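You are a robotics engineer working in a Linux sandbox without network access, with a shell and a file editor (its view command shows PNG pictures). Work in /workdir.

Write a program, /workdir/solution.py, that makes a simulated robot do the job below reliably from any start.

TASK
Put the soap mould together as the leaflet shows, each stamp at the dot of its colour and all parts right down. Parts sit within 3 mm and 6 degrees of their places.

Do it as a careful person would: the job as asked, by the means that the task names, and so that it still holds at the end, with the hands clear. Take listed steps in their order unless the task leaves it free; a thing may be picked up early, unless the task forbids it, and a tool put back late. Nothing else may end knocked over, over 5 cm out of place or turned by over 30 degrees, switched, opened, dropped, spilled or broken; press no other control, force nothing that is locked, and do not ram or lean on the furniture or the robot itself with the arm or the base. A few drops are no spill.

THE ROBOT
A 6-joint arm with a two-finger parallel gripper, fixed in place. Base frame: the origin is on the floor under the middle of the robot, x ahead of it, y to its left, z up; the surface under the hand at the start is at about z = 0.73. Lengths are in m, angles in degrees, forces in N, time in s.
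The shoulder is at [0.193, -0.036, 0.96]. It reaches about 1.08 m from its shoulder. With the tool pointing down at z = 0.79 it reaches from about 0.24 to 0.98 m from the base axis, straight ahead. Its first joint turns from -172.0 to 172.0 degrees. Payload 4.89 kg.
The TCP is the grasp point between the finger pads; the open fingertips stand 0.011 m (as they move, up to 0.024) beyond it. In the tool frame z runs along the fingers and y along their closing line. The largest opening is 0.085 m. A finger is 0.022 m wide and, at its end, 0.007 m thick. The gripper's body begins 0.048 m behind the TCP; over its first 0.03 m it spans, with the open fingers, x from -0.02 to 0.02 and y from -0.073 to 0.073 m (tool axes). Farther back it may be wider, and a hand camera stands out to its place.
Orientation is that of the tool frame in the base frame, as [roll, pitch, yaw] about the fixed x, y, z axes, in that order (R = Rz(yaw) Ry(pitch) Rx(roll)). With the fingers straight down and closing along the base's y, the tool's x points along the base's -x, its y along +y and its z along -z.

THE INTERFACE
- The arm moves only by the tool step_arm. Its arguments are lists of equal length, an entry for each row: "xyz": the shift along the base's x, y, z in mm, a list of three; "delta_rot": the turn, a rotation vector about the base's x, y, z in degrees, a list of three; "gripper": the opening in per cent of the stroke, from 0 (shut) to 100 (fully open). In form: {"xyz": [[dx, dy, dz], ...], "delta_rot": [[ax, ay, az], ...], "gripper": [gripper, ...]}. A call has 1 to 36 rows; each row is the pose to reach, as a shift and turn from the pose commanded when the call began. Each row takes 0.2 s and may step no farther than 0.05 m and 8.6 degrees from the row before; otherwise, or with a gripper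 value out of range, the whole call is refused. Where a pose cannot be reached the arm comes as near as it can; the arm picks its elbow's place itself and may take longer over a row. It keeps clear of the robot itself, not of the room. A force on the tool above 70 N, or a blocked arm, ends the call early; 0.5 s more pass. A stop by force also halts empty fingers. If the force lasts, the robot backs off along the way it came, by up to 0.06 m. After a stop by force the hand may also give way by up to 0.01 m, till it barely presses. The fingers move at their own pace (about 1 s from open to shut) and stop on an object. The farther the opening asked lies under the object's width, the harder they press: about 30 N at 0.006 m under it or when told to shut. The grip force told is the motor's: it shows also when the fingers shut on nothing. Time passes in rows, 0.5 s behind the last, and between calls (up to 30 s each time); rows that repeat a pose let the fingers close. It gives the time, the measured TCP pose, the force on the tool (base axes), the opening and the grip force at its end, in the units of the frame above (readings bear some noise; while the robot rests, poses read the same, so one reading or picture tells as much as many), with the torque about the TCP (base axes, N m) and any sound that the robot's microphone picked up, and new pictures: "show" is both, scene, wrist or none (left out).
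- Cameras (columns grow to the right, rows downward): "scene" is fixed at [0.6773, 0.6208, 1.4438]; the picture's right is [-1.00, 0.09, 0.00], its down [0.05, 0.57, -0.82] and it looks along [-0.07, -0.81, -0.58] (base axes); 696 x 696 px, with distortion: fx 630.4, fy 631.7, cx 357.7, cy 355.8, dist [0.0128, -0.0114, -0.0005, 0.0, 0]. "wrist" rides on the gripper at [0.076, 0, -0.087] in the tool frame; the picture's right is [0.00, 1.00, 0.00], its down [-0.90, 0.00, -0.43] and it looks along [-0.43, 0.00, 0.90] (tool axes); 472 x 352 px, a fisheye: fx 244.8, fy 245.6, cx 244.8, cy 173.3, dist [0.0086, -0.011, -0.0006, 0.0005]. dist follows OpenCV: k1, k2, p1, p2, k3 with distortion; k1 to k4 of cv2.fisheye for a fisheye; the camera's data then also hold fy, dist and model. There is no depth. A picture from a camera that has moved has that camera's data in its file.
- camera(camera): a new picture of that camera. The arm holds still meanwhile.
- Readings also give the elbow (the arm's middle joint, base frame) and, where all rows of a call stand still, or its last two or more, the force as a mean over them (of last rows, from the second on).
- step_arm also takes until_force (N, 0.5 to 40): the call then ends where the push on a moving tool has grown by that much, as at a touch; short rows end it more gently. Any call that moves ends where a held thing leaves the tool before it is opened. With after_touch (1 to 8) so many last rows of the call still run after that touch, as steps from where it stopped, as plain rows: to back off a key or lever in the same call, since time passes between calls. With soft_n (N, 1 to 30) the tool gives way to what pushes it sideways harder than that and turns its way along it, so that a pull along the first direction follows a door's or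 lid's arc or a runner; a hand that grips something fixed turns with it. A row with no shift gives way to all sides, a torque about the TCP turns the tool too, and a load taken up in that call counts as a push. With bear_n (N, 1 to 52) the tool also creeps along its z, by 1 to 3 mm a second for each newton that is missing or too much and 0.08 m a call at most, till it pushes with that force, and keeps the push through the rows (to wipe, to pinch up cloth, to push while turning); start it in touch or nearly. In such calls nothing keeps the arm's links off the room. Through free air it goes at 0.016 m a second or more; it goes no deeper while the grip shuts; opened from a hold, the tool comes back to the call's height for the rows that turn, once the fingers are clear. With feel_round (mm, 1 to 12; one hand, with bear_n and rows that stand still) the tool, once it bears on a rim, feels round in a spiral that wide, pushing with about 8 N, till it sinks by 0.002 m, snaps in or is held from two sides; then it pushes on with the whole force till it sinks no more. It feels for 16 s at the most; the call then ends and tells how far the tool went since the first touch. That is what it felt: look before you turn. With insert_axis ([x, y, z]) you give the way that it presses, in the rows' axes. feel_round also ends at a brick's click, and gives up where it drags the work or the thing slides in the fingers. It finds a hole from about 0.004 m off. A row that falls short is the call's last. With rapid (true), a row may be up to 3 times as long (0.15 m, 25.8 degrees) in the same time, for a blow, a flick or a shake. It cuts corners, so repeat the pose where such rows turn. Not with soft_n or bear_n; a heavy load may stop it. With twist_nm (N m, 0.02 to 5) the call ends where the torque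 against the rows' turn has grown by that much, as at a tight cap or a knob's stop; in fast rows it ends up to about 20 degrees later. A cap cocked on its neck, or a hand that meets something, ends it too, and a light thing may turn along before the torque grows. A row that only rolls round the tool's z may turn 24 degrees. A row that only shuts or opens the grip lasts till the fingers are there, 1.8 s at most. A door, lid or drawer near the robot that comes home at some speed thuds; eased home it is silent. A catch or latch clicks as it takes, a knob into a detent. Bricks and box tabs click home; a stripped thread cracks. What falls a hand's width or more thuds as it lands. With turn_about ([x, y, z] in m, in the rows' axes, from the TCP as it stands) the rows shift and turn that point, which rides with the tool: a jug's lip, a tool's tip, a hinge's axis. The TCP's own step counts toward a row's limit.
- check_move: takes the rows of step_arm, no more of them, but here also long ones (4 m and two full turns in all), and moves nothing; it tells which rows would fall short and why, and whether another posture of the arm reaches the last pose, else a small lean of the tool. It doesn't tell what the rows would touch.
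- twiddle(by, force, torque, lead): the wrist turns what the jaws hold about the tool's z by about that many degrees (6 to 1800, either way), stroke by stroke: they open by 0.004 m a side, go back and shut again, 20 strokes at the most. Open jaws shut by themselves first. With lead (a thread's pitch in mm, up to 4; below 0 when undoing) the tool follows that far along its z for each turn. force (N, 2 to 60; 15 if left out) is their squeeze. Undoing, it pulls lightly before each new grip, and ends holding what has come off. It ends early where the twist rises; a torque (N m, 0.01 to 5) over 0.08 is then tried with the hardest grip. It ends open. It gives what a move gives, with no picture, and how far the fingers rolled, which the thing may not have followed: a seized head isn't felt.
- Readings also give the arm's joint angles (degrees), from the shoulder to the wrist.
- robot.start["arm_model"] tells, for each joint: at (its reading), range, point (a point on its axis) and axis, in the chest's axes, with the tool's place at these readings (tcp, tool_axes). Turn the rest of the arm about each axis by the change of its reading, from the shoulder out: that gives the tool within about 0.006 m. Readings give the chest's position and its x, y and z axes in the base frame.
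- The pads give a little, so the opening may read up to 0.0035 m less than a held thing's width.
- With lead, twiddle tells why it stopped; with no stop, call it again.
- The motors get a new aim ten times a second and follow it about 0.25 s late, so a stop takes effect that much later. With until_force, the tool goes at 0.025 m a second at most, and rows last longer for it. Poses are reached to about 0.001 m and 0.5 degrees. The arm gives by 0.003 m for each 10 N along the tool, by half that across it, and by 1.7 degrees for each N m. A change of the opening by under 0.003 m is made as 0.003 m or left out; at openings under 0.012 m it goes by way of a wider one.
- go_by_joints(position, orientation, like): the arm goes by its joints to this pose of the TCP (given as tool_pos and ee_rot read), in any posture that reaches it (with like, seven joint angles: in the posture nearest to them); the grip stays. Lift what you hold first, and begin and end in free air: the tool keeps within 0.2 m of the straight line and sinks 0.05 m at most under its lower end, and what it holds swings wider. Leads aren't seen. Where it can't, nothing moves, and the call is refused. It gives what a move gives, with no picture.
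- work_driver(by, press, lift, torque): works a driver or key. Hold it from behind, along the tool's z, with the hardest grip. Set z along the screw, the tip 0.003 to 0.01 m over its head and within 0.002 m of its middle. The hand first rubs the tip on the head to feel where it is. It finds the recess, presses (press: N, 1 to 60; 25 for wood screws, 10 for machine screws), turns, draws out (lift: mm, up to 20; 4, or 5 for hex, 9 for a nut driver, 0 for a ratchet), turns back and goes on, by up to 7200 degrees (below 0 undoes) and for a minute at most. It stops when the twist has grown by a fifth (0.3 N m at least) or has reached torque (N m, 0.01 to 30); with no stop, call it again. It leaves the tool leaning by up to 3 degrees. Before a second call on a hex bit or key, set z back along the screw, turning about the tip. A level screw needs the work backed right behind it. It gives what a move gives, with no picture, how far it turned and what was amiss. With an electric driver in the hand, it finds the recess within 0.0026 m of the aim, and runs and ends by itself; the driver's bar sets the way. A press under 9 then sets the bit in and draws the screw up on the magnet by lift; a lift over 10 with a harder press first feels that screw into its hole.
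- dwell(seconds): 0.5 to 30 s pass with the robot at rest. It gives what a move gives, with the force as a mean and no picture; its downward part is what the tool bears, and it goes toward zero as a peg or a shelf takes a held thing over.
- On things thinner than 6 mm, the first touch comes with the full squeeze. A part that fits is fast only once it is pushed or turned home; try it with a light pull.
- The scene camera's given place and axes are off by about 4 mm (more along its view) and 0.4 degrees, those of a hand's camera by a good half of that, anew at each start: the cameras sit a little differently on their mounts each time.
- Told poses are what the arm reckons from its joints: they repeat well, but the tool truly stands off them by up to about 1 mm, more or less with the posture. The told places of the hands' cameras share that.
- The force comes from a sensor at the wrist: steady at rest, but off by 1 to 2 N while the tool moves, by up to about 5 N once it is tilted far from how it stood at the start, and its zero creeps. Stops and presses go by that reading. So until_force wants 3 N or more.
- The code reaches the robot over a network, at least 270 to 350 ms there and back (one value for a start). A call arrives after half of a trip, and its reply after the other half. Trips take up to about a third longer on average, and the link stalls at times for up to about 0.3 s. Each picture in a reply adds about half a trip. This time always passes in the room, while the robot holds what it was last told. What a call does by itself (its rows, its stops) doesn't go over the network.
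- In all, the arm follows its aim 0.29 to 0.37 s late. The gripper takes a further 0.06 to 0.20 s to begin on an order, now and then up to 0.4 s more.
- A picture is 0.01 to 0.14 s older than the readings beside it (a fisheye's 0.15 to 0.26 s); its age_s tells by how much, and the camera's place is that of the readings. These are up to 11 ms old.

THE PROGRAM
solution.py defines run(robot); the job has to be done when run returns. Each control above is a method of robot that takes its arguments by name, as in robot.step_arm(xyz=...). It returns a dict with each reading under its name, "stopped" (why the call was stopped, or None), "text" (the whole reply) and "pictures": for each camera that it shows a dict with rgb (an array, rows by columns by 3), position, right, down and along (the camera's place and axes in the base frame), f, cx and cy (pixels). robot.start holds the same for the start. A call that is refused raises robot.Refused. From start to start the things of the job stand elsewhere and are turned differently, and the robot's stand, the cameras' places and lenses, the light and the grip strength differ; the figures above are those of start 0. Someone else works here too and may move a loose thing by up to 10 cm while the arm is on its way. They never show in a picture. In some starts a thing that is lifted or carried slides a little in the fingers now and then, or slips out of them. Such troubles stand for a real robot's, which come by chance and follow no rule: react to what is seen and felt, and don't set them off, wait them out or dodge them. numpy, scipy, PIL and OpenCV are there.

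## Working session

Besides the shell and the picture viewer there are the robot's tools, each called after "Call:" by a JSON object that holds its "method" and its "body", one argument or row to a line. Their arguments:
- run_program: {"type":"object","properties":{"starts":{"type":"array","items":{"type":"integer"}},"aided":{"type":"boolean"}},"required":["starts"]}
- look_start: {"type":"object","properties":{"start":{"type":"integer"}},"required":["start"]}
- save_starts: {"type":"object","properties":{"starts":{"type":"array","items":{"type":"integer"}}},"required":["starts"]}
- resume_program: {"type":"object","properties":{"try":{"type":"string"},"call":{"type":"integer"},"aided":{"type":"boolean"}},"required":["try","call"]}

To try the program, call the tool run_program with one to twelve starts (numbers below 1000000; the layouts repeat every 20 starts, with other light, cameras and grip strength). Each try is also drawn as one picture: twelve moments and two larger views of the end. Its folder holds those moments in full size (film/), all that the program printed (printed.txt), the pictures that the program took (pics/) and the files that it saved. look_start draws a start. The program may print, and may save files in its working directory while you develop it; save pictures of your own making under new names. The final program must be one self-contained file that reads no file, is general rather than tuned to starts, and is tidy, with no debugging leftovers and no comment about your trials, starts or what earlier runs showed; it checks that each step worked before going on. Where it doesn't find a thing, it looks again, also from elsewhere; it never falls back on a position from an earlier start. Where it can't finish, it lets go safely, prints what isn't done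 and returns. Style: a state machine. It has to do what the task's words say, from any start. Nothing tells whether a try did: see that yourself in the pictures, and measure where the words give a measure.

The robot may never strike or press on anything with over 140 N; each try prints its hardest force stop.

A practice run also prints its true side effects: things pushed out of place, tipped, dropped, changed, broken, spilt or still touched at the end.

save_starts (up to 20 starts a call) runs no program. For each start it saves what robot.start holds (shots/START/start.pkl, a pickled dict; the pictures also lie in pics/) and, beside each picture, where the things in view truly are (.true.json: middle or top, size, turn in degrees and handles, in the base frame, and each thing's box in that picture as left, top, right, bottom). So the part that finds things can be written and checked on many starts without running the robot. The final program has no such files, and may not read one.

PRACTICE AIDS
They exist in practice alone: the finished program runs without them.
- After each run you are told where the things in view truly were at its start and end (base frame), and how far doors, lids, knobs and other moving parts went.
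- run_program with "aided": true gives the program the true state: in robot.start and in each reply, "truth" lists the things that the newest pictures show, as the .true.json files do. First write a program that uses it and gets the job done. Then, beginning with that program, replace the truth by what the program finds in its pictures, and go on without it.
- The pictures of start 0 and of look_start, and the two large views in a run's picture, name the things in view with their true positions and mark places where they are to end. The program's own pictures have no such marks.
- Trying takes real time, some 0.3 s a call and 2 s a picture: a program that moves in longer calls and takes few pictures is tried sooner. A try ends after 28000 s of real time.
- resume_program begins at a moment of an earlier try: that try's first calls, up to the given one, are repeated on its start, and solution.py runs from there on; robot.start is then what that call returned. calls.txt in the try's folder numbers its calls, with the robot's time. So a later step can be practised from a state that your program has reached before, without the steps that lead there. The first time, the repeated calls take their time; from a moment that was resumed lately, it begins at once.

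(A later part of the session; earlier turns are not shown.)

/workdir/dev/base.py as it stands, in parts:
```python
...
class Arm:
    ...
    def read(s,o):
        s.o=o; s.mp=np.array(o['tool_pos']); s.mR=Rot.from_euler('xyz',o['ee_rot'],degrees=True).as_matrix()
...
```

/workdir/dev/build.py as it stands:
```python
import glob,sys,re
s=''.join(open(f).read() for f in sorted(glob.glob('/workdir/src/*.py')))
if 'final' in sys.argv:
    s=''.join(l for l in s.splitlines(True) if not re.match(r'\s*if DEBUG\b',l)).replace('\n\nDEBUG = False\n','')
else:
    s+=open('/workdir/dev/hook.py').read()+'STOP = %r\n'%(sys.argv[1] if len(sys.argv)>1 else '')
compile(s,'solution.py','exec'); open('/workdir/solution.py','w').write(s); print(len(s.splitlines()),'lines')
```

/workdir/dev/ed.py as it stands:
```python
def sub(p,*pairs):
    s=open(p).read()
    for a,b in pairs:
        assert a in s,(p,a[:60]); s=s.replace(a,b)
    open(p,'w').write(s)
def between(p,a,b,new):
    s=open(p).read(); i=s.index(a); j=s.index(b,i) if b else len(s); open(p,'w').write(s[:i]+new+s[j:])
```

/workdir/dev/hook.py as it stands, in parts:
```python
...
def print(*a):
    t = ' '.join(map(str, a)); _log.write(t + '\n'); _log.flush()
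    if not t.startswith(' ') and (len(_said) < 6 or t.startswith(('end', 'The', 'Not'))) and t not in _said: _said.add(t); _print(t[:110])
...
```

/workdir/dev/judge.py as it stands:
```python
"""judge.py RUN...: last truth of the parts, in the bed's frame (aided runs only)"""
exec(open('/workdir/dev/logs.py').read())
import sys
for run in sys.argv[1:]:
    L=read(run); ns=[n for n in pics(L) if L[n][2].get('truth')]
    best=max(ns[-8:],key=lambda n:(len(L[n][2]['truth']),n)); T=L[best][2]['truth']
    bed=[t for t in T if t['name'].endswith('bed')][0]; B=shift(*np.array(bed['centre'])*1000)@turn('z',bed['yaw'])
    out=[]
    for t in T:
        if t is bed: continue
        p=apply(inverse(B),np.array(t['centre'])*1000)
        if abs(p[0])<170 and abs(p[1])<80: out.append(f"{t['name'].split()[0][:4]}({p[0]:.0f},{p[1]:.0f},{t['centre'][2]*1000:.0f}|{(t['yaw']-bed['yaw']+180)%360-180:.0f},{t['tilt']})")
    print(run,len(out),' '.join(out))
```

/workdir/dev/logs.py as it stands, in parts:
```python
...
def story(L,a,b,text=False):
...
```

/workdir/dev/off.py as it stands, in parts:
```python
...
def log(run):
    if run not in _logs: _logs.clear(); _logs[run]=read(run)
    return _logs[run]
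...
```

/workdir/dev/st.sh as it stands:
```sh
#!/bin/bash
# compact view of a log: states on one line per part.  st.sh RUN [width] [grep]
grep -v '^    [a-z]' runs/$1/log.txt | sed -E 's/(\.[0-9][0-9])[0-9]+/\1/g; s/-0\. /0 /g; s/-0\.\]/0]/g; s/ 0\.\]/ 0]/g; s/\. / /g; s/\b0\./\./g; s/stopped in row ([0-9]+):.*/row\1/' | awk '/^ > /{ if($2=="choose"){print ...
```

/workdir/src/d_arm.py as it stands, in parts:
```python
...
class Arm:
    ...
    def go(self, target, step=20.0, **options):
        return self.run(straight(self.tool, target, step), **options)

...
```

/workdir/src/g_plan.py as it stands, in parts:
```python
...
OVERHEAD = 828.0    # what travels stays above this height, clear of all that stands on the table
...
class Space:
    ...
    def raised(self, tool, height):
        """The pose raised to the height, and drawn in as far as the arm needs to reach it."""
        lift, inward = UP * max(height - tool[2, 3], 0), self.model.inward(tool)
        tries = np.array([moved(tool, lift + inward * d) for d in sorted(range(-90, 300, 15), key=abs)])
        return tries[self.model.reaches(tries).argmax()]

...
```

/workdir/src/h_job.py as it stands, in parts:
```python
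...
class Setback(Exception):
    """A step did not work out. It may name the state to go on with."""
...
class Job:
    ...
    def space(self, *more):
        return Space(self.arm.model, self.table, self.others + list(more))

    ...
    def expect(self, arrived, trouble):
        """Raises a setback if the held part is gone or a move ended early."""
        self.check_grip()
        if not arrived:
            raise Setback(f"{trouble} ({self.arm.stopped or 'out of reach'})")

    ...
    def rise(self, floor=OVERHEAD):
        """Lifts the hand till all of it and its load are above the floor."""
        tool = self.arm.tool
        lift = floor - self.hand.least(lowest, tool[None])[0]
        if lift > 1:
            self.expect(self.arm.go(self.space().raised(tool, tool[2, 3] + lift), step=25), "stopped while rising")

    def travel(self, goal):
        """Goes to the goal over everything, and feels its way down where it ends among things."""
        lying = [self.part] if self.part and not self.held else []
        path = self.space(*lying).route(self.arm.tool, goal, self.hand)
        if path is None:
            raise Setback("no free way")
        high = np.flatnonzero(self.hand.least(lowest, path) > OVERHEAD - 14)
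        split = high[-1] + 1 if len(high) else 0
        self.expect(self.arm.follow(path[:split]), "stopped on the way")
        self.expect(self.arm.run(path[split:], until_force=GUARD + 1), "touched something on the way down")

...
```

```bash
cd /workdir && cat > dev/t_slips.py <<'EOF'
import glob,re,collections,sys
tot=collections.Counter(); bad=collections.Counter(); per=collections.defaultdict(list)
for fn in sorted(glob.glob('/workdir/runs/0*/log.txt')):
    run=fn.split('/')[-2]
    if run[:3] not in sys.argv[1].split(','): continue
    name=key=None;i=0
    for l in open(fn):
        if l.startswith(' > pick'): name=' '.join(l.split()[10:]); name='stamp' if 'stamp' in name else name
        if l.startswith('   grip'): key=(name,round(float(l.split()[1]))); tot[key]+=1; i+=1
        if 'slipped out' in l or 'did not close' in l: bad[key]+=1; per[run].append(f"{i}:{key[0]}{key[1]}/{l.split(':')[0]}")
for k in sorted(tot): print(k,tot[k],bad[k])
for r,v in per.items(): print(r,*v)
EOF
python3 dev/t_slips.py 014,015,016,020; python3 - <<'EOF'
exec(open('/workdir/dev/off.py').read())
L=log('020_start52'); story(L,73,82,True)
L=log('020_start64'); story(L,70,84,True); story(L,117,124,True)
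EOF
```

```text
('divider', 4) 99 1
('divider', 24) 2 0
('divider', 65) 1 0
('long wall', 16) 92 4
('long wall', 45) 14 0
('pin', 17) 141 0
('short wall', 12) 76 1
('short wall', 40) 4 0
('short wall', 65) 20 3
('stamp', 42) 59 4
('stamp', 54) 154 14
('yoke', 10) 7 0
('yoke', 12) 73 2
014_start20 6:long wall16/lift
014_start21 12:short wall12/lift 15:short wall65/lift 20:divider4/carry
014_start27 1:stamp54/carry 7:stamp54/insert
014_start29 2:stamp42/carry 6:stamp54/carry
015_start31 18:yoke12/carry
015_start37 4:stamp54/lift
015_start49 3:stamp54/lift 5:stamp54/carry 7:long wall16/lift
016_start51 3:stamp54/lift
016_start53 1:stamp42/lift
016_start55 14:short wall65/lift
016_start59 3:stamp42/carry 20:yoke12/lift
016_start69 2:stamp42/carry 4:stamp54/carry
020_start52 2:stamp54/pick 15:short wall65/lift
020_start64 2:stamp54/line_up 3:stamp54/lift 5:stamp54/carry
020_start72 3:stamp54/insert
020_start74 4:stamp54/lift 6:long wall16/lift
020_start76 6:long wall16/carry
73 pick 1 [ 0.   0.  11.3]  -> [ 0.2 -0.5 12. ] F [-0.1, -1.1, -1.0] op 85.1 
74 pick 2 [0. 0. 0.]  -> [-0.1  0.1 -0.2] F [0.3, -1.2, -1.3] op 70.1  mean force: [0.32, -1.09, -0.94]
75 pick 19 [-46.3 -17.  -28.8]  -> [-46.  -16.8 -28.4] F [0.0, 0.1, 0.6] op 70.1 
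76 pick 1 [ -0.3  -0.2 -15.2] {'until_force': 6.0} -> [ -0.3  -0.2 -16.1] F [0.1, 0.1, 1.3] op 70.1 
77 pick pic est [ 465.3 -574.2  750.4] tilt 0.0 yaw 134 | true-est [-0.3 -0.8 -1.4] tilt 0 yaw 134.0
78 pick 12 [  0.1   0.2 -43.9] {'until_force': 5.0} -> [ -0.3  -0.2 -43.5] F [-0.3, -0.1, 0.5] op 70.1 
79 pick pic est [ 465.3 -574.1  750. ] tilt 0.0 yaw 134 | true-est [-0.3 -0.9 -1. ] tilt 0 yaw 134.0
80 pick 2 [0. 0. 0.]  -> [-0.2  0.2  6.5] F [0.0, -0.6, 0.6] op 0.0 stopped in row 2: the held thing left the tool; the commanded pose is now the measured one mean force: [-0.9, 1.11, 8.24]
81 pick 2 [0. 0. 0.]  -> [ 0.   0.1 -0.7] F [0.3, -0.1, 0.1] op 70.4  mean force: [0.25, -0.29, 0.29]
70 pick 9 [  5.2   2.2 -20.7]  -> [  5.3   2.  -20.3] F [-0.1, 0.2, 0.1] op 70.0 
71 pick 2 [ -0.1   0.2 -23. ] {'until_force': 6.0} -> [ -0.2   0.1 -22.8] F [-0.2, 0.0, 0.4] op 70.0 
72 pick pic est [ 421.1 -460.5  749.3] tilt 0.0 yaw -38 | true-est [-0.1  0.5 -0.3] tilt 0 yaw 142.0
73 pick 12 [  0.3  -0.1 -45.3] {'until_force': 5.0} -> [  0.2   0.1 -45.4] F [-0.6, 0.1, 0.0] op 70.0 
74 pick pic est [ 421.1 -460.6  749.5] tilt 0.0 yaw -38 | true-est [-0.1  0.6 -0.5] tilt 0 yaw 142.0
75 pick 2 [0. 0. 0.]  -> [ 0.2  0.1 -0. ] F [-0.6, 0.3, 2.7] op 54.0  mean force: [-0.34, 0.2, 1.32]
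76 lift 4 [ 0.  0. 18.] {'until_force': 20} -> [ 0.   0.4 17.3] F [-0.5, 0.0, -0.6] op 54.0 
77 lift 3 [-0.   0.  68.2]  -> [-0.1  0.1 68. ] F [0.3, -0.1, -0.9] op 54.0 
78 carr pic est [ 421.2 -460.   834.8] tilt 0.1 yaw -38 | true-est [-0.2  0.  -0.8] tilt 0 yaw 142.0
79 carr 20 [273.8  70.6 -11.2]  -> [274.2  70.9 -10.6] F [-0.5, -0.1, -0.7] op 54.0 
80 carr 3 [ -0.5  -0.3 -35.1] {'until_force': 6.0} -> [ -0.3  -0.2 -35.3] F [0.0, 0.1, 0.4] op 54.0 
81 line pic est [ 694.4 -389.1  788.8] tilt 0.6 yaw 44 | true-est [-0.4  0.1 -0.8] tilt 1 yaw -135.0
82 line 5 [ -0.7   0.4 -21. ] {'until_force': 5.0} -> [ -0.6   0.4 -20.8] F [0.2, 0.2, 0.0] op 32.3 stopped in row 5: the held thing left the tool; the commanded pose is now the measured one
83 line 2 [0. 0. 0.]  -> [0. 0. 0.] F [0.1, 0.3, 0.3] op 60.1  mean force: [0.02, 0.31, 0.2]
117 pick pic est [ 686.3 -396.8  758.5] tilt 12.2 yaw 44 | true-est [-0.3 -0.2 -0.5] tilt 11 yaw -137.0
118 pick 12 [ -7.5  -6.1 -43.5] {'until_force': 5.0} -> [ -7.3  -6.4 -42.9] F [0.4, -0.2, 0.7] op 70.0 
119 pick pic est [ 686.4 -396.8  758.1] tilt 12.0 yaw 43 | true-est [-0.4 -0.2 -0.1] tilt 11 yaw -137.0
120 pick 2 [0. 0. 0.]  -> [0.1 0.5 0.2] F [0.2, 0.9, 5.4] op 54.5  mean force: [0.16, 0.06, 2.69]
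121 lift 4 [ 0.  0. 18.] {'until_force': 20} -> [-0.4  0.2 16.9] F [0.2, 0.0, -0.1] op 54.5 
122 lift 3 [ 0.   0.  62.5]  -> [-0.1 -0.3 62.8] F [-0.1, -0.5, -0.1] op 33.2 stopped in row 3: the held thing left the tool; the commanded pose is now the measured one
123 lift 2 [0. 0. 0.]  -> [0.  0.  0.1] F [0.1, -0.4, -0.3] op 60.1  mean force: [0.12, -0.39, -0.18]
```

```bash
cd /workdir && cat > /tmp/e7.py <<'EOF'
exec(open('/workdir/dev/ed.py').read())
sub('/workdir/src/h_job.py',
("""            self.expect(self.arm.go(self.space().raised(tool, tool[2, 3] + lift), step=25), "stopped while rising")
""","""            self.arm.go(self.space().raised(tool, tool[2, 3] + lift), step=25)
            self.expect(self.arm.tool[2, 3] > tool[2, 3] + lift - 10, "stopped while rising")
"""),
("""        if path is None:
            raise Setback("no free way")
""","""        if path is None:
            self.rise(OVERHEAD + 30 * min(self.in_a_row, 5))
            raise Setback("no free way")
"""))
EOF
python3 /tmp/e7.py && python3 dev/build.py && (timeout 560 python3 dev/fake.py 0 2>&1 | tail -8 & timeout 560 python3 dev/t_plan.py 9 19 0 2>&1 | grep -i "yoke\|stamp\|NONE" | cut -c1-170 | head -30; wait)
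```

```text
2298 lines
9 yoke [ 936. -311.  736.] up [-1.  0.  0.] 19.3 TABLE 30 60 grasp at [-23.   3.  27.] w 10.0 slant 0 to [0. 1. 0.] 31.8s
19 yoke [1014. -239.  736.] up [-1.  0.  0.] NONE takes [] 0.3s
pick: the fingers did not close on the pin
lift: the part does not come up (force)
The mould is put together.
end calls 718 pics 260 t 1165 cpu 256 loose 0 setbacks 7 MB 227
```

```bash
cd /workdir; rm -f dev/insp_015_*.pkl; rm -rf runs/014_*/log*.pkl runs/015_*/log*.pkl
```

```text
(no output)
```

Call:
{"method": "run_program", "body": {
  "starts": [80,81,82,85,88,83,86,93,97,89],
  "aided": true
}}

```text
start 80: the program ran to its end; ended at 1264 s after 573 calls; force stops 0; side effects: none; picture: runs/021_start80/film.png
truly, at the start (base frame, m): soap mould bed middle [0.535, -0.333, 0.741], turned -133.0 degrees; purple soap stamp middle [0.204, -0.549, 0.749], turned -25.0 degrees; green soap stamp middle [0.285, -0.34, 0.747], turned -65.0 degrees; yellow soap stamp middle [0.296, -0.458, 0.749], turned -45.0 degrees; pink soap stamp middle [0.147, -0.457, 0.749], turned -150.0 degrees; long mould wall middle [0.86, -0.007, 0.761], turned 102.0 degrees; short mould wall middle [0.676, -0.116, 0.762], turned -25.0 degrees; brass yoke middle [0.506, -0.147, 0.746], turned 177.0 degrees; long mould wall middle [0.746, -0.066, 0.764], turned -41.0 degrees; short mould wall middle [0.732, -0.342, 0.75], turned -85.0 degrees; brass yoke middle [0.823, -0.217, 0.752], turned 0.0 degrees; white divider middle [0.368, -0.502, 0.77], turned -135.0 degrees; white divider middle [0.322, -0.548, 0.77], turned -135.0 degrees; white divider middle [0.276, -0.594, 0.77], turned -135.0 degrees; red locking pin middle [0.436, -0.547, 0.777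], turned -135.0 degrees; red locking pin middle [0.397, -0.585, 0.777], turned -135.0 degrees
truly, at the end (base frame, m): soap mould bed middle [0.535, -0.333, 0.741], turned -133.0 degrees; purple soap stamp middle [0.584, -0.28, 0.754], turned 47.0 degrees; green soap stamp middle [0.552, -0.316, 0.754], turned -133.0 degrees; yellow soap stamp middle [0.519, -0.35, 0.754], turned 47.0 degrees; pink soap stamp middle [0.487, -0.386, 0.754], turned -133.0 degrees; long mould wall middle [0.562, -0.357, 0.769], turned 47.0 degrees; short mould wall middle [0.468, -0.407, 0.772], turned -133.0 degrees; brass yoke middle [0.603, -0.26, 0.786], turned -133.0 degrees; long mould wall middle [0.509, -0.309, 0.769], turned -133.0 degrees; short mould wall middle [0.603, -0.259, 0.772], turned 47.0 degrees; brass yoke middle [0.468, -0.406, 0.786], turned 47.0 degrees; white divider middle [0.503, -0.368, 0.78], turned -133.0 degrees; white divider middle [0.536, -0.333, 0.78], turned -133.0 degrees; white divider middle [0.568, -0.298, 0.78], turned -133.0 degrees; red locking pin middle [0.593, -0.218, 0.773], turned -101.0 degrees; red locking pin middle [0.646, -0.266, 0.773], turned -115.0 degrees
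The mould is put together.
end calls 573 pics 198 t 1264 cpu 144 loose 0 setbacks 0 MB 347

start 81: the program ran to its end; ended at 1302 s after 578 calls; force stops 0; side effects: none; picture: runs/021_start81/film.png
truly, at the start (base frame, m): soap mould bed middle [0.7, -0.36, 0.741], turned -135.0 degrees; purple soap stamp middle [0.408, -0.558, 0.749], turned -53.0 degrees; green soap stamp middle [0.437, -0.447, 0.749], turned -53.0 degrees; yellow soap stamp middle [0.523, -0.471, 0.749], turned -24.0 degrees; pink soap stamp middle [0.372, -0.409, 0.737], turned 43.0 degrees; long mould wall middle [1.046, -0.07, 0.752], turned 117.0 degrees; short mould wall middle [0.807, -0.158, 0.762], turned 143.0 degrees; brass yoke middle [0.867, -0.227, 0.752], turned 91.0 degrees; long mould wall middle [0.915, -0.09, 0.764], turned -50.0 degrees; short mould wall middle [0.967, -0.3, 0.75], turned 106.0 degrees; brass yoke middle [0.693, -0.177, 0.746], turned 81.0 degrees; white divider middle [0.545, -0.556, 0.77], turned -143.0 degrees; white divider middle [0.494, -0.596, 0.77], turned -143.0 degrees; white divider middle [0.442, -0.635, 0.77], turned -143.0 degrees; red locking pin middle [0.607, -0.61, 0.777], turned -143.0 degrees; red locking pin middle [0.564, -0.643, 0.777], turned -143.0 degrees
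truly, at the end (base frame, m): soap mould bed middle [0.7, -0.36, 0.741], turned -135.0 degrees; purple soap stamp middle [0.751, -0.309, 0.754], turned 45.0 degrees; green soap stamp middle [0.717, -0.343, 0.754], turned 45.0 degrees; yellow soap stamp middle [0.684, -0.377, 0.754], turned 45.0 degrees; pink soap stamp middle [0.65, -0.411, 0.754], turned 45.0 degrees; long mould wall middle [0.726, -0.385, 0.769], turned 45.0 degrees; short mould wall middle [0.629, -0.43, 0.772], turned 45.0 degrees; brass yoke middle [0.771, -0.289, 0.786], turned 45.0 degrees; long mould wall middle [0.675, -0.334, 0.769], turned -135.0 degrees; short mould wall middle [0.77, -0.289, 0.772], turned 45.0 degrees; brass yoke middle [0.63, -0.431, 0.786], turned 45.0 degrees; white divider middle [0.666, -0.393, 0.78], turned -135.0 degrees; white divider middle [0.7, -0.36, 0.78], turned -135.0 degrees; white divider middle [0.734, -0.326, 0.78], turned -135.0 degrees; red locking pin middle [0.638, -0.473, 0.773], turned -129.0 degrees; red locking pin middle [0.587, -0.422, 0.774], turned -165.0 degrees
The mould is put together.
end calls 578 pics 199 t 1302 cpu 148 loose 0 setbacks 0 MB 281

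start 82: the program ran to its end; ended at 1576 s after 710 calls; force stops 0; side effects: none; picture: runs/021_start82/film.png
truly, at the start (base frame, m): soap mould bed middle [0.639, -0.225, 0.741], turned -134.0 degrees; purple soap stamp middle [0.297, -0.518, 0.74], turned -172.0 degrees; green soap stamp middle [0.324, -0.3, 0.749], turned -156.0 degrees; yellow soap stamp middle [0.366, -0.387, 0.749], turned 161.0 degrees; pink soap stamp middle [0.21, -0.373, 0.744], turned -140.0 degrees; long mould wall middle [0.919, 0.059, 0.764], turned -49.0 degrees; short mould wall middle [0.832, -0.197, 0.756], turned 174.0 degrees; brass yoke middle [0.731, 0.01, 0.758], turned 43.0 degrees; long mould wall middle [0.841, 0.041, 0.764], turned -46.0 degrees; short mould wall middle [0.846, -0.051, 0.762], turned -136.0 degrees; brass yoke middle [0.765, -0.26, 0.746], turned -64.0 degrees; white divider middle [0.474, -0.396, 0.77], turned -135.0 degrees; white divider middle [0.428, -0.442, 0.77], turned -135.0 degrees; white divider middle [0.382, -0.488, 0.77], turned -135.0 degrees; red locking pin middle [0.542, -0.441, 0.777], turned -135.0 degrees; red locking pin middle [0.503, -0.479, 0.777], turned -135.0 degrees
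truly, at the end (base frame, m): soap mould bed middle [0.639, -0.223, 0.741], turned -134.0 degrees; purple soap stamp middle [0.689, -0.171, 0.754], turned -134.0 degrees; green soap stamp middle [0.656, -0.206, 0.754], turned -134.0 degrees; yellow soap stamp middle [0.623, -0.241, 0.754], turned -134.0 degrees; pink soap stamp middle [0.59, -0.275, 0.754], turned 47.0 degrees; long mould wall middle [0.613, -0.199, 0.769], turned -134.0 degrees; short mould wall middle [0.57, -0.296, 0.772], turned -133.0 degrees; brass yoke middle [0.709, -0.152, 0.786], turned 46.0 degrees; long mould wall middle [0.665, -0.249, 0.769], turned 46.0 degrees; short mould wall middle [0.709, -0.152, 0.772], turned -133.0 degrees; brass yoke middle [0.578, -0.288, 0.798], turned 47.0 degrees; white divider middle [0.606, -0.259, 0.78], turned -133.0 degrees; white divider middle [0.639, -0.224, 0.78], turned -133.0 degrees; white divider middle [0.673, -0.189, 0.78], turned -134.0 degrees; red locking pin middle [0.751, -0.159, 0.773], turned -121.0 degrees; red locking pin middle [0.58, -0.338, 0.773], turned -127.0 degrees
carry: the green stamp slipped out of the fingers
carry: the yoke slipped out of the fingers
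The mould is put together.
end calls 710 pics 248 t 1576 cpu 215 loose 0 setbacks 2 MB 272

start 85: the program ran to its end; ended at 1552 s after 689 calls; force stops 0; side effects: none; picture: runs/021_start85/film.png
truly, at the start (base frame, m): soap mould bed middle [0.703, -0.433, 0.741], turned -137.0 degrees; purple soap stamp middle [0.409, -0.628, 0.749], turned -45.0 degrees; green soap stamp middle [0.403, -0.446, 0.74], turned -131.0 degrees; yellow soap stamp middle [0.52, -0.454, 0.737], turned 54.0 degrees; pink soap stamp middle [0.352, -0.548, 0.749], turned -119.0 degrees; long mould wall middle [1.013, -0.217, 0.764], turned -51.0 degrees; short mould wall middle [0.938, -0.368, 0.757], turned -138.0 degrees; brass yoke middle [0.7, -0.281, 0.746], turned -26.0 degrees; long mould wall middle [0.917, -0.167, 0.764], turned -49.0 degrees; short mould wall middle [0.881, -0.497, 0.75], turned -172.0 degrees; brass yoke middle [0.849, -0.18, 0.758], turned -147.0 degrees; white divider middle [0.545, -0.608, 0.77], turned -135.0 degrees; white divider middle [0.499, -0.654, 0.77], turned -135.0 degrees; white divider middle [0.453, -0.7, 0.77], turned -135.0 degrees; red locking pin middle [0.613, -0.653, 0.777], turned -135.0 degrees; red locking pin middle [0.574, -0.691, 0.777], turned -135.0 degrees
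truly, at the end (base frame, m): soap mould bed middle [0.703, -0.433, 0.741], turned -137.0 degrees; purple soap stamp middle [0.755, -0.384, 0.754], turned 44.0 degrees; green soap stamp middle [0.72, -0.417, 0.754], turned -137.0 degrees; yellow soap stamp middle [0.686, -0.45, 0.754], turned 43.0 degrees; pink soap stamp middle [0.651, -0.483, 0.754], turned -137.0 degrees; long mould wall middle [0.728, -0.46, 0.769], turned 43.0 degrees; short mould wall middle [0.775, -0.364, 0.772], turned -136.0 degrees; brass yoke middle [0.63, -0.502, 0.786], turned 43.0 degrees; long mould wall middle [0.678, -0.407, 0.769], turned -137.0 degrees; short mould wall middle [0.631, -0.502, 0.772], turned -136.0 degrees; brass yoke middle [0.775, -0.365, 0.786], turned -136.0 degrees; white divider middle [0.668, -0.466, 0.78], turned -136.0 degrees; white divider middle [0.703, -0.433, 0.78], turned -136.0 degrees; white divider middle [0.738, -0.401, 0.78], turned -136.0 degrees; red locking pin middle [0.638, -0.545, 0.773], turned -123.0 degrees; red locking pin middle [0.588, -0.492, 0.773], turned 171.0 degrees
carry: the green stamp slipped out of the fingers
The mould is put together.
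end calls 689 pics 237 t 1552 cpu 196 loose 0 setbacks 1 MB 263

start 88: the program ran to its end; ended at 1233 s after 573 calls; force stops 0; side effects: none; picture: runs/021_start88/film.png
truly, at the start (base frame, m): soap mould bed middle [0.699, -0.372, 0.741], turned -140.0 degrees; purple soap stamp middle [0.409, -0.557, 0.749], turned -45.0 degrees; green soap stamp middle [0.399, -0.426, 0.749], turned -179.0 degrees; yellow soap stamp middle [0.503, -0.469, 0.749], turned 73.0 degrees; pink soap stamp middle [0.308, -0.48, 0.743], turned 150.0 degrees; long mould wall middle [0.956, -0.07, 0.764], turned -43.0 degrees; short mould wall middle [0.827, -0.107, 0.762], turned -133.0 degrees; brass yoke middle [0.755, -0.131, 0.752], turned 177.0 degrees; long mould wall middle [0.919, -0.111, 0.764], turned -43.0 degrees; short mould wall middle [0.942, -0.234, 0.762], turned -147.0 degrees; brass yoke middle [0.853, -0.223, 0.752], turned -17.0 degrees; white divider middle [0.544, -0.537, 0.77], turned -135.0 degrees; white divider middle [0.499, -0.583, 0.77], turned -135.0 degrees; white divider middle [0.453, -0.629, 0.77], turned -135.0 degrees; red locking pin middle [0.612, -0.583, 0.777], turned -135.0 degrees; red locking pin middle [0.574, -0.621, 0.777], turned -135.0 degrees
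truly, at the end (base frame, m): soap mould bed middle [0.699, -0.372, 0.741], turned -140.0 degrees; purple soap stamp middle [0.753, -0.325, 0.754], turned 41.0 degrees; green soap stamp middle [0.717, -0.356, 0.754], turned -140.0 degrees; yellow soap stamp middle [0.68, -0.387, 0.754], turned 40.0 degrees; pink soap stamp middle [0.644, -0.418, 0.754], turned -140.0 degrees; long mould wall middle [0.676, -0.345, 0.769], turned -140.0 degrees; short mould wall middle [0.775, -0.308, 0.772], turned -140.0 degrees; brass yoke middle [0.775, -0.307, 0.786], turned -140.0 degrees; long mould wall middle [0.722, -0.4, 0.769], turned 40.0 degrees; short mould wall middle [0.622, -0.437, 0.772], turned -140.0 degrees; brass yoke middle [0.622, -0.437, 0.786], turned 40.0 degrees; white divider middle [0.662, -0.404, 0.78], turned -140.0 degrees; white divider middle [0.699, -0.372, 0.78], turned -140.0 degrees; white divider middle [0.735, -0.342, 0.78], turned -140.0 degrees; red locking pin middle [0.581, -0.424, 0.773], turned -116.0 degrees; red locking pin middle [0.627, -0.479, 0.773], turned -118.0 degrees
The mould is put together.
end calls 573 pics 199 t 1233 cpu 142 loose 0 setbacks 0 MB 316

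start 83: the program ran to its end; ended at 1662 s after 727 calls; force stops 0; side effects: none; picture: runs/021_start83/film.png
truly, at the start (base frame, m): soap mould bed middle [0.736, -0.325, 0.741], turned -135.0 degrees; purple soap stamp middle [0.444, -0.512, 0.749], turned 23.0 degrees; green soap stamp middle [0.482, -0.31, 0.74], turned -52.0 degrees; yellow soap stamp middle [0.521, -0.414, 0.749], turned 25.0 degrees; pink soap stamp middle [0.392, -0.438, 0.749], turned -3.0 degrees; long mould wall middle [1.026, 0.026, 0.762], turned -20.0 degrees; short mould wall middle [0.741, -0.162, 0.75], turned -120.0 degrees; brass yoke middle [0.612, -0.256, 0.746], turned 168.0 degrees; long mould wall middle [0.966, -0.071, 0.764], turned -53.0 degrees; short mould wall middle [0.976, -0.297, 0.736], turned 28.0 degrees; brass yoke middle [0.905, -0.401, 0.746], turned 35.0 degrees; white divider middle [0.58, -0.502, 0.77], turned -135.0 degrees; white divider middle [0.534, -0.548, 0.77], turned -135.0 degrees; white divider middle [0.488, -0.594, 0.77], turned -135.0 degrees; red locking pin middle [0.648, -0.547, 0.777], turned -135.0 degrees; red locking pin middle [0.61, -0.585, 0.777], turned -135.0 degrees
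truly, at the end (base frame, m): soap mould bed middle [0.736, -0.325, 0.741], turned -135.0 degrees; purple soap stamp middle [0.786, -0.274, 0.754], turned 45.0 degrees; green soap stamp middle [0.752, -0.308, 0.754], turned 45.0 degrees; yellow soap stamp middle [0.719, -0.342, 0.754], turned 45.0 degrees; pink soap stamp middle [0.684, -0.376, 0.754], turned 45.0 degrees; long mould wall middle [0.761, -0.351, 0.769], turned 45.0 degrees; short mould wall middle [0.665, -0.396, 0.772], turned -135.0 degrees; brass yoke middle [0.806, -0.255, 0.786], turned -135.0 degrees; long mould wall middle [0.71, -0.3, 0.769], turned -135.0 degrees; short mould wall middle [0.806, -0.254, 0.772], turned -135.0 degrees; brass yoke middle [0.665, -0.396, 0.786], turned 45.0 degrees; white divider middle [0.702, -0.359, 0.78], turned -135.0 degrees; white divider middle [0.735, -0.326, 0.78], turned -135.0 degrees; white divider middle [0.769, -0.292, 0.78], turned -135.0 degrees; red locking pin middle [0.848, -0.263, 0.773], turned -113.0 degrees; red locking pin middle [0.673, -0.439, 0.773], turned -114.0 degrees
carry: the purple stamp slipped out of the fingers
verify: the divider may not sit right
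The mould is put together.
end calls 727 pics 246 t 1662 cpu 381 loose 0 setbacks 2 MB 261

start 86: the program ran to its end; ended at 1126 s after 570 calls; force stops 0; side effects: sm stamp rose on the floor; picture: runs/021_start86/film.png
truly, at the start (base frame, m): soap mould bed middle [0.721, -0.321, 0.741], turned -140.0 degrees; purple soap stamp middle [0.436, -0.623, 0.746], turned 80.0 degrees; green soap stamp middle [0.457, -0.408, 0.749], turned -45.0 degrees; yellow soap stamp middle [0.508, -0.458, 0.749], turned -45.0 degrees; pink soap stamp middle [0.311, -0.483, 0.744], turned 33.0 degrees; long mould wall middle [1.05, 0.01, 0.745], turned 116.0 degrees; short mould wall middle [1.005, -0.264, 0.736], turned 16.0 degrees; brass yoke middle [0.922, -0.205, 0.752], turned -45.0 degrees; long mould wall middle [0.957, -0.07, 0.764], turned -51.0 degrees; short mould wall middle [0.906, -0.142, 0.762], turned 22.0 degrees; brass yoke middle [0.895, -0.366, 0.746], turned 126.0 degrees; white divider middle [0.58, -0.502, 0.77], turned -135.0 degrees; white divider middle [0.534, -0.548, 0.77], turned -135.0 degrees; white divider middle [0.488, -0.594, 0.77], turned -135.0 degrees; red locking pin middle [0.648, -0.547, 0.777], turned -135.0 degrees; red locking pin middle [0.61, -0.585, 0.777], turned -135.0 degrees
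truly, at the end (base frame, m): soap mould bed middle [0.721, -0.321, 0.741], turned -140.0 degrees; purple soap stamp middle [0.776, -0.275, 0.754], turned -140.0 degrees; green soap stamp middle [0.74, -0.306, 0.754], turned 40.0 degrees; yellow soap stamp middle [0.702, -0.336, 0.754], turned 40.0 degrees; pink soap stamp middle [-0.157, -0.863, 0.007], turned 8.0 degrees; long mould wall middle [1.05, 0.01, 0.745], turned 116.0 degrees; short mould wall middle [1.005, -0.264, 0.736], turned 16.0 degrees; brass yoke middle [0.922, -0.205, 0.752], turned -45.0 degrees; long mould wall middle [0.957, -0.07, 0.764], turned -51.0 degrees; short mould wall middle [0.906, -0.142, 0.762], turned 22.0 degrees; brass yoke middle [0.895, -0.366, 0.746], turned 126.0 degrees; white divider middle [0.58, -0.502, 0.77], turned -135.0 degrees; white divider middle [0.534, -0.548, 0.77], turned -135.0 degrees; white divider middle [0.488, -0.594, 0.77], turned -135.0 degrees; red locking pin middle [0.648, -0.547, 0.777], turned -135.0 degrees; red locking pin middle [0.61, -0.585, 0.777], turned -135.0 degrees
carry: the green stamp slipped out of the fingers
lift: the pink stamp slipped out of the fingers
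inspect: the pink stamp is not where it was
choose: no pink stamp is in sight
Not done: pink stamp, long wall, long wall, pin, pin, pin, pin, short wall, short wall, divider, divider, divi
end calls 570 pics 258 t 1126 cpu 143 loose 13 setbacks 17 MB 293

start 93: the program ran to its end; ended at 2133 s after 923 calls; force stops 0; side effects: none; picture: runs/021_start93/film.png
truly, at the start (base frame, m): soap mould bed middle [0.715, -0.304, 0.741], turned -137.0 degrees; purple soap stamp middle [0.334, -0.566, 0.74], turned -25.0 degrees; green soap stamp middle [0.382, -0.335, 0.74], turned 119.0 degrees; yellow soap stamp middle [0.469, -0.438, 0.749], turned -47.0 degrees; pink soap stamp middle [0.284, -0.486, 0.746], turned -5.0 degrees; long mould wall middle [1.032, 0.051, 0.738], turned 122.0 degrees; short mould wall middle [0.821, -0.009, 0.762], turned -135.0 degrees; brass yoke middle [0.801, -0.094, 0.752], turned 3.0 degrees; long mould wall middle [0.913, -0.017, 0.764], turned -45.0 degrees; short mould wall middle [0.942, -0.223, 0.757], turned -167.0 degrees; brass yoke middle [0.697, -0.107, 0.746], turned 132.0 degrees; white divider middle [0.54, -0.484, 0.77], turned -137.0 degrees; white divider middle [0.492, -0.528, 0.77], turned -137.0 degrees; white divider middle [0.445, -0.573, 0.77], turned -137.0 degrees; red locking pin middle [0.606, -0.531, 0.777], turned -137.0 degrees; red locking pin middle [0.567, -0.568, 0.777], turned -137.0 degrees
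truly, at the end (base frame, m): soap mould bed middle [0.715, -0.304, 0.741], turned -137.0 degrees; purple soap stamp middle [0.767, -0.255, 0.754], turned 44.0 degrees; green soap stamp middle [0.732, -0.288, 0.754], turned -136.0 degrees; yellow soap stamp middle [0.697, -0.321, 0.754], turned 43.0 degrees; pink soap stamp middle [0.662, -0.354, 0.754], turned 43.0 degrees; long mould wall middle [0.739, -0.331, 0.769], turned 43.0 degrees; short mould wall middle [0.787, -0.235, 0.772], turned -137.0 degrees; brass yoke middle [0.787, -0.236, 0.786], turned 43.0 degrees; long mould wall middle [0.69, -0.278, 0.769], turned -137.0 degrees; short mould wall middle [0.642, -0.373, 0.772], turned -137.0 degrees; brass yoke middle [0.641, -0.373, 0.786], turned 43.0 degrees; white divider middle [0.75, -0.272, 0.78], turned -136.0 degrees; white divider middle [0.714, -0.304, 0.78], turned -137.0 degrees; white divider middle [0.68, -0.337, 0.78], turned -137.0 degrees; red locking pin middle [0.649, -0.416, 0.773], turned -136.0 degrees; red locking pin middle [0.6, -0.363, 0.773], turned -125.0 degrees
line_up: the purple stamp slipped out of the fingers
verify: the long wall may not sit right
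verify: the pin may not sit right
carry: the divider slipped out of the fingers
lift: the divider slipped out of the fingers
The mould is put together.
end calls 923 pics 326 t 2133 cpu 297 loose 0 setbacks 7 MB 234

start 97: the program ran to its end; ended at 1410 s after 662 calls; force stops 0; side effects: none; picture: runs/021_start97/film.png
truly, at the start (base frame, m): soap mould bed middle [0.57, -0.38, 0.741], turned -143.0 degrees; purple soap stamp middle [0.219, -0.631, 0.743], turned -152.0 degrees; green soap stamp middle [0.257, -0.441, 0.749], turned 133.0 degrees; yellow soap stamp middle [0.331, -0.494, 0.749], turned -45.0 degrees; pink soap stamp middle [0.163, -0.561, 0.746], turned -156.0 degrees; long mould wall middle [0.824, -0.083, 0.764], turned 137.0 degrees; short mould wall middle [0.713, -0.157, 0.762], turned 153.0 degrees; brass yoke middle [0.64, -0.121, 0.758], turned -136.0 degrees; long mould wall middle [0.775, -0.089, 0.764], turned -46.0 degrees; short mould wall middle [0.712, -0.27, 0.736], turned -128.0 degrees; brass yoke middle [0.761, -0.392, 0.746], turned 82.0 degrees; white divider middle [0.403, -0.537, 0.77], turned -135.0 degrees; white divider middle [0.357, -0.583, 0.77], turned -135.0 degrees; white divider middle [0.311, -0.629, 0.77], turned -135.0 degrees; red locking pin middle [0.471, -0.583, 0.777], turned -135.0 degrees; red locking pin middle [0.433, -0.621, 0.777], turned -135.0 degrees
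truly, at the end (base frame, m): soap mould bed middle [0.57, -0.38, 0.741], turned -143.0 degrees; purple soap stamp middle [0.627, -0.336, 0.754], turned -143.0 degrees; green soap stamp middle [0.589, -0.365, 0.754], turned -143.0 degrees; yellow soap stamp middle [0.551, -0.394, 0.754], turned 37.0 degrees; pink soap stamp middle [0.513, -0.424, 0.754], turned -143.0 degrees; long mould wall middle [0.592, -0.408, 0.769], turned 37.0 degrees; short mould wall middle [0.491, -0.44, 0.772], turned 37.0 degrees; brass yoke middle [0.65, -0.319, 0.786], turned -142.0 degrees; long mould wall middle [0.548, -0.351, 0.769], turned -143.0 degrees; short mould wall middle [0.649, -0.318, 0.772], turned -143.0 degrees; brass yoke middle [0.491, -0.441, 0.786], turned 37.0 degrees; white divider middle [0.532, -0.408, 0.78], turned -143.0 degrees; white divider middle [0.57, -0.379, 0.78], turned -142.0 degrees; white divider middle [0.609, -0.35, 0.78], turned -143.0 degrees; red locking pin middle [0.45, -0.426, 0.773], turned -124.0 degrees; red locking pin middle [0.69, -0.333, 0.773], turned -132.0 degrees
pick: the green stamp is not where it was
The mould is put together.
end calls 662 pics 228 t 1410 cpu 182 loose 0 setbacks 1 MB 251

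start 89: the program ran to its end; ended at 1451 s after 620 calls; force stops 0; side effects: none; picture: runs/021_start89/film.png
truly, at the start (base frame, m): soap mould bed middle [0.703, -0.357, 0.741], turned -133.0 degrees; purple soap stamp middle [0.408, -0.537, 0.749], turned -145.0 degrees; green soap stamp middle [0.422, -0.443, 0.749], turned -45.0 degrees; yellow soap stamp middle [0.521, -0.452, 0.749], turned -140.0 degrees; pink soap stamp middle [0.315, -0.555, 0.749], turned -102.0 degrees; long mould wall middle [1.025, -0.057, 0.752], turned -46.0 degrees; short mould wall middle [0.849, -0.106, 0.762], turned 38.0 degrees; brass yoke middle [0.645, -0.229, 0.746], turned 34.0 degrees; long mould wall middle [0.916, -0.102, 0.764], turned -45.0 degrees; short mould wall middle [0.855, -0.384, 0.75], turned 42.0 degrees; brass yoke middle [0.936, -0.311, 0.736], turned 61.0 degrees; white divider middle [0.545, -0.537, 0.77], turned -135.0 degrees; white divider middle [0.499, -0.583, 0.77], turned -135.0 degrees; white divider middle [0.453, -0.629, 0.77], turned -135.0 degrees; red locking pin middle [0.613, -0.582, 0.777], turned -135.0 degrees; red locking pin middle [0.574, -0.621, 0.777], turned -135.0 degrees
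truly, at the end (base frame, m): soap mould bed middle [0.703, -0.357, 0.741], turned -133.0 degrees; purple soap stamp middle [0.752, -0.304, 0.754], turned -133.0 degrees; green soap stamp middle [0.719, -0.339, 0.754], turned 47.0 degrees; yellow soap stamp middle [0.687, -0.374, 0.754], turned -133.0 degrees; pink soap stamp middle [0.654, -0.409, 0.754], turned -133.0 degrees; long mould wall middle [0.73, -0.381, 0.769], turned 47.0 degrees; short mould wall middle [0.635, -0.429, 0.772], turned 47.0 degrees; brass yoke middle [0.772, -0.283, 0.786], turned 47.0 degrees; long mould wall middle [0.677, -0.331, 0.769], turned -133.0 degrees; short mould wall middle [0.772, -0.283, 0.772], turned 46.0 degrees; brass yoke middle [0.635, -0.429, 0.786], turned -133.0 degrees; white divider middle [0.67, -0.39, 0.78], turned -133.0 degrees; white divider middle [0.703, -0.356, 0.78], turned -133.0 degrees; white divider middle [0.736, -0.321, 0.78], turned -133.0 degrees; red locking pin middle [0.644, -0.471, 0.773], turned -134.0 degrees; red locking pin middle [0.592, -0.422, 0.773], turned -127.0 degrees
verify: the divider may not sit right
The mould is put together.
end calls 620 pics 211 t 1451 cpu 234 loose 0 setbacks 1 MB 217
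```

```bash
cd /workdir; python3 dev/judge.py $(ls runs | grep ^021) | cut -c1-200; bash dev/st.sh 021_start82 900 | tail -5; echo; bash dev/st.sh 021_start86 900 | head -8
```

```text
021_start80 15 purp(-72,-0,754|-180,0) gree(-24,1,754|0,0) yell(23,-0,754|-180,0) pink(71,1,754|0,0) long(-1,36,769|-180,0) shor(100,1,772|0,0) bras(-100,-0,786|0,0) long(0,-35,769|0,0) shor(-100,-1,7
021_start81 15 purp(-72,0,754|-180,0) gree(-24,0,754|-180,0) yell(23,1,754|-180,0) pink(71,1,754|-180,0) long(-1,36,769|-180,0) shor(100,-1,772|-180,0) bras(-100,0,786|-180,0) long(-1,-36,769|0,0) sho
021_start82 15 purp(-72,-0,754|0,0) gree(-24,0,754|0,0) yell(24,1,754|0,0) pink(71,1,754|-179,0) long(1,-35,769|0,0) shor(100,1,772|1,0) bras(-100,1,786|-180,0) long(1,37,769|-180,0) shor(-100,1,772|1
021_start83 15 purp(-71,-1,754|-180,0) gree(-23,-1,754|-180,0) yell(24,-0,754|-180,0) pink(73,-1,754|-180,0) long(1,36,769|-180,0) shor(100,-0,772|0,0) bras(-99,0,786|0,0) long(1,-36,769|0,0) shor(-10
021_start85 15 purp(-71,-0,754|-179,0) gree(-23,-0,754|0,0) yell(24,1,754|-180,0) pink(72,1,754|0,0) long(0,37,769|-180,0) shor(-100,-1,772|1,0) bras(100,1,786|-180,0) long(1,-36,769|0,0) shor(100,1,7
021_start86 3 purp(-72,0,754|0,0) gree(-24,1,754|-180,0) yell(24,-1,754|-180,0)
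021_start88 15 purp(-72,-1,754|-179,0) gree(-24,-1,754|0,0) yell(24,-1,754|-180,0) pink(72,-0,754|0,0) long(0,-35,769|0,0) shor(-99,-0,772|0,0) bras(-100,-1,786|0,0) long(0,36,769|-180,0) shor(101,0,7
021_start89 15 purp(-72,-0,754|0,0) gree(-24,-1,754|-180,0) yell(23,-0,754|0,0) pink(71,-0,754|0,0) long(-1,36,769|-180,0) shor(99,-1,772|-180,0) bras(-101,-0,786|-180,0) long(-1,-37,769|0,0) shor(-10
021_start93 15 purp(-71,-0,754|-179,0) gree(-23,-0,754|1,0) yell(25,0,754|-180,0) pink(73,0,754|-180,0) long(1,36,769|-180,0) shor(-100,-1,772|0,0) bras(-99,-1,786|-180,0) long(1,-36,769|0,0) shor(100
021_start97 15 purp(-72,-1,754|0,0) gree(-24,-1,754|0,0) yell(24,-0,754|-180,0) pink(72,1,754|0,0) long(-1,36,769|-180,0) shor(99,0,772|-180,0) bras(-101,-1,786|1,0) long(0,-36,769|0,0) shor(-100,-2,7
[choo 602] costs [1.8 1.9][insp 602]yoke  inspect .72 [731 11 758.] [0 0 1.] plan 1.8 seat lean [0 0] [pick 606] near [.59 1] near [.61 .98] grip 12.0 12.0 [.3 .2 -.3 .3 -.1 -.1][lift 613][carr 615][line 617] bed .77 [.2 .6 0] bed .73 [0 .1 -.1][inse 621] in .1 [-.2 -.2 -.3][veri 625] bed .66 [.1 -.1 0] sits .65 [.23 0 .06] rival .78 [.16 1.52 .23] col .92
[choo 631] costs [1.9][insp 631]yoke  inspect .73 [764 -260 747.] [0 0 1.] plan 1.9 seat lean [0 0] [pick 635] near [.78 .97] near [.54 .94] grip 12.0 12.0 [-.4 .8 .3 .1 -.1 .1][lift 643][carr 645] carry: the yoke slipped out of the fingers[reco 648][surv 648] bed .62 [-.2 -.9 0] found 2 17
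[choo 673] costs [-95.5][insp 673]yoke  bed .66 [.6 -.9 0] inspect .52 [599 -295 787.] [-.24 0 .97] plan 5.2 seat lean [14 0] [pick 677] near [.27 .79] near [.36 .91] grip 12.0 10.4 [-.3 .2 -.4 .4 .6 .3][lift 683][carr 685][line 687] held -1.1 [.2 0 3.3 0 2.3 0] bed .74 [-.9 -.2 -.1] bed .75 [.1 0 0][inse 691] in 2.9 [.2 .2 .2][veri 695] bed .69 [.3 .1 0] sits .5 [.55 0 .02] rival .58 [.7 1.62 .43] col .91
[choo 701][fina 701] bed .63 [.3 .6 0] seat long wall [.46 1.94 .16] .81 seat long wall [.54 1.94 .34] .79 seat short wall None .19 seat yoke [.84 2.69 .3] .93[fini 709] The mould is put together. end calls 710 pics 248 t 1576 cpu 215 loose 0 setbacks 2 MB 272


[find 0] bed .85[cali 2] cal [.63 .6 .71] 1.0 [2.44 1.76 4.57] [120 129 132.][surv 8] bed .63 [-.1 0 -.2] found 2 16
[choo 32] costs [5.7 2 2.1 2.2][insp 32]green s inspect .71 [457 -407 748.] [0 0 1.] plan 2.0 seat lean [0 0] [pick 36] near [.15 .99] near [.23 1] grip 42.0 42.0 [-.1 .7 -.5 -.4 .1 .1][lift 44][carr 46] carry: the green stamp slipped out of the fingers[reco 49][surv 50] bed .67 [0 -.3 .2] found 2 17
[choo 75] costs [4.9 -98 2.2 2.6][insp 75]green s bed .7 [-.1 .3 0] inspect .75 [735 -319 760.] [0 0 1.] plan 2.0 seat lean [0 0] [pick 79] near [.82 .98] near [.71 1] grip 54.0 54.0 [.2 .7 0 .1 .1 .3][lift 86][carr 88][line 91] bed .78 [0 1.1 0] bed .81 [-.4 -.2 0][inse 95] bed .77 [.4 .3 0] in 4.3 [.1 -.4 0] bed .72 [.1 0 0] in 1.4 [0 -.6 .1] bed .73 [-.2 -.1 0] in .9 [.1 -.6 -.2][veri 106] bed .69 [0 -.4 -.2] sits .79 [.55 0 .1] rival .81 [.79 -.29 .27] col .99
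[choo 113] costs [4.7 2.1 2.3][insp 113]yellow s POOR .5 inspect .63 [508 -459 749.] [0 0 1.] plan 2.1 seat lean [0 0] [pick 121] near [.09 1] near [.56 1] grip 54.0 54.0 [1.5 .6 -.8 0 -.3 -.1][lift 128][carr 130][line 133] bed .78 [.8 -1.3 .2] bed .81 [-.1 -.1 0][inse 137] bed .76 [.1 .2 -.1] in 1.0 [.3 .3 -.1][veri 142] bed .71 [.1 .1 -.1] sits .76 [.51 0 .05] rival .84 [.5 .78 .37] col 1.0
[choo 149] costs [4.7 4.6][insp 149]pink s inspect .69 [311 -483 744.] [-.09 .35 .93] plan 4.5 seat lean [21 0] [pick 153] near [.51 .98] near [.32 1] grip 54.0 54.0 [.3 .8 1.2 -.8 -1.2 -.6][lift 161] lift: the pink stamp slipped out of the fingers[reco 164][surv 164] bed .67 [-.6 .2 .1] found 2 17
[choo 189] costs [5.1 4.9][insp 189]pink s POOR .0 inspect .0 [306 -485 737.] [-.01 .48 .88] inspect: the pink stamp is not where it was[reco 197][surv 197] bed .69 [-.1 .2 0] found 2 16
[choo 221] costs [4.8][insp 221]purple s inspect .83 [436 -624 745.] [-.36 .22 .91] plan 4.4 seat lean [14 15.] [pick 225] near [.61 1] near [.57 1] grip 54.0 54.0 [.3 -.2 -.8 -.3 .3 -.1][lift 233][carr 235][line 238] bed .66 [.5 -.5 -.2] bed .63 [.1 -.1 0][inse 242] bed .56 [0 -.1 0] in .2 [.2 -.5 0][veri 247] bed .65 [0 .3 0] sits .65 [.39 0 .01] rival .7 [.59 .53 .44] col 1.0
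[choo 254] choose: no pink stamp is in sight[reco 254][surv 255] bed .68 [-.3 .9 .2] found 2 16
```

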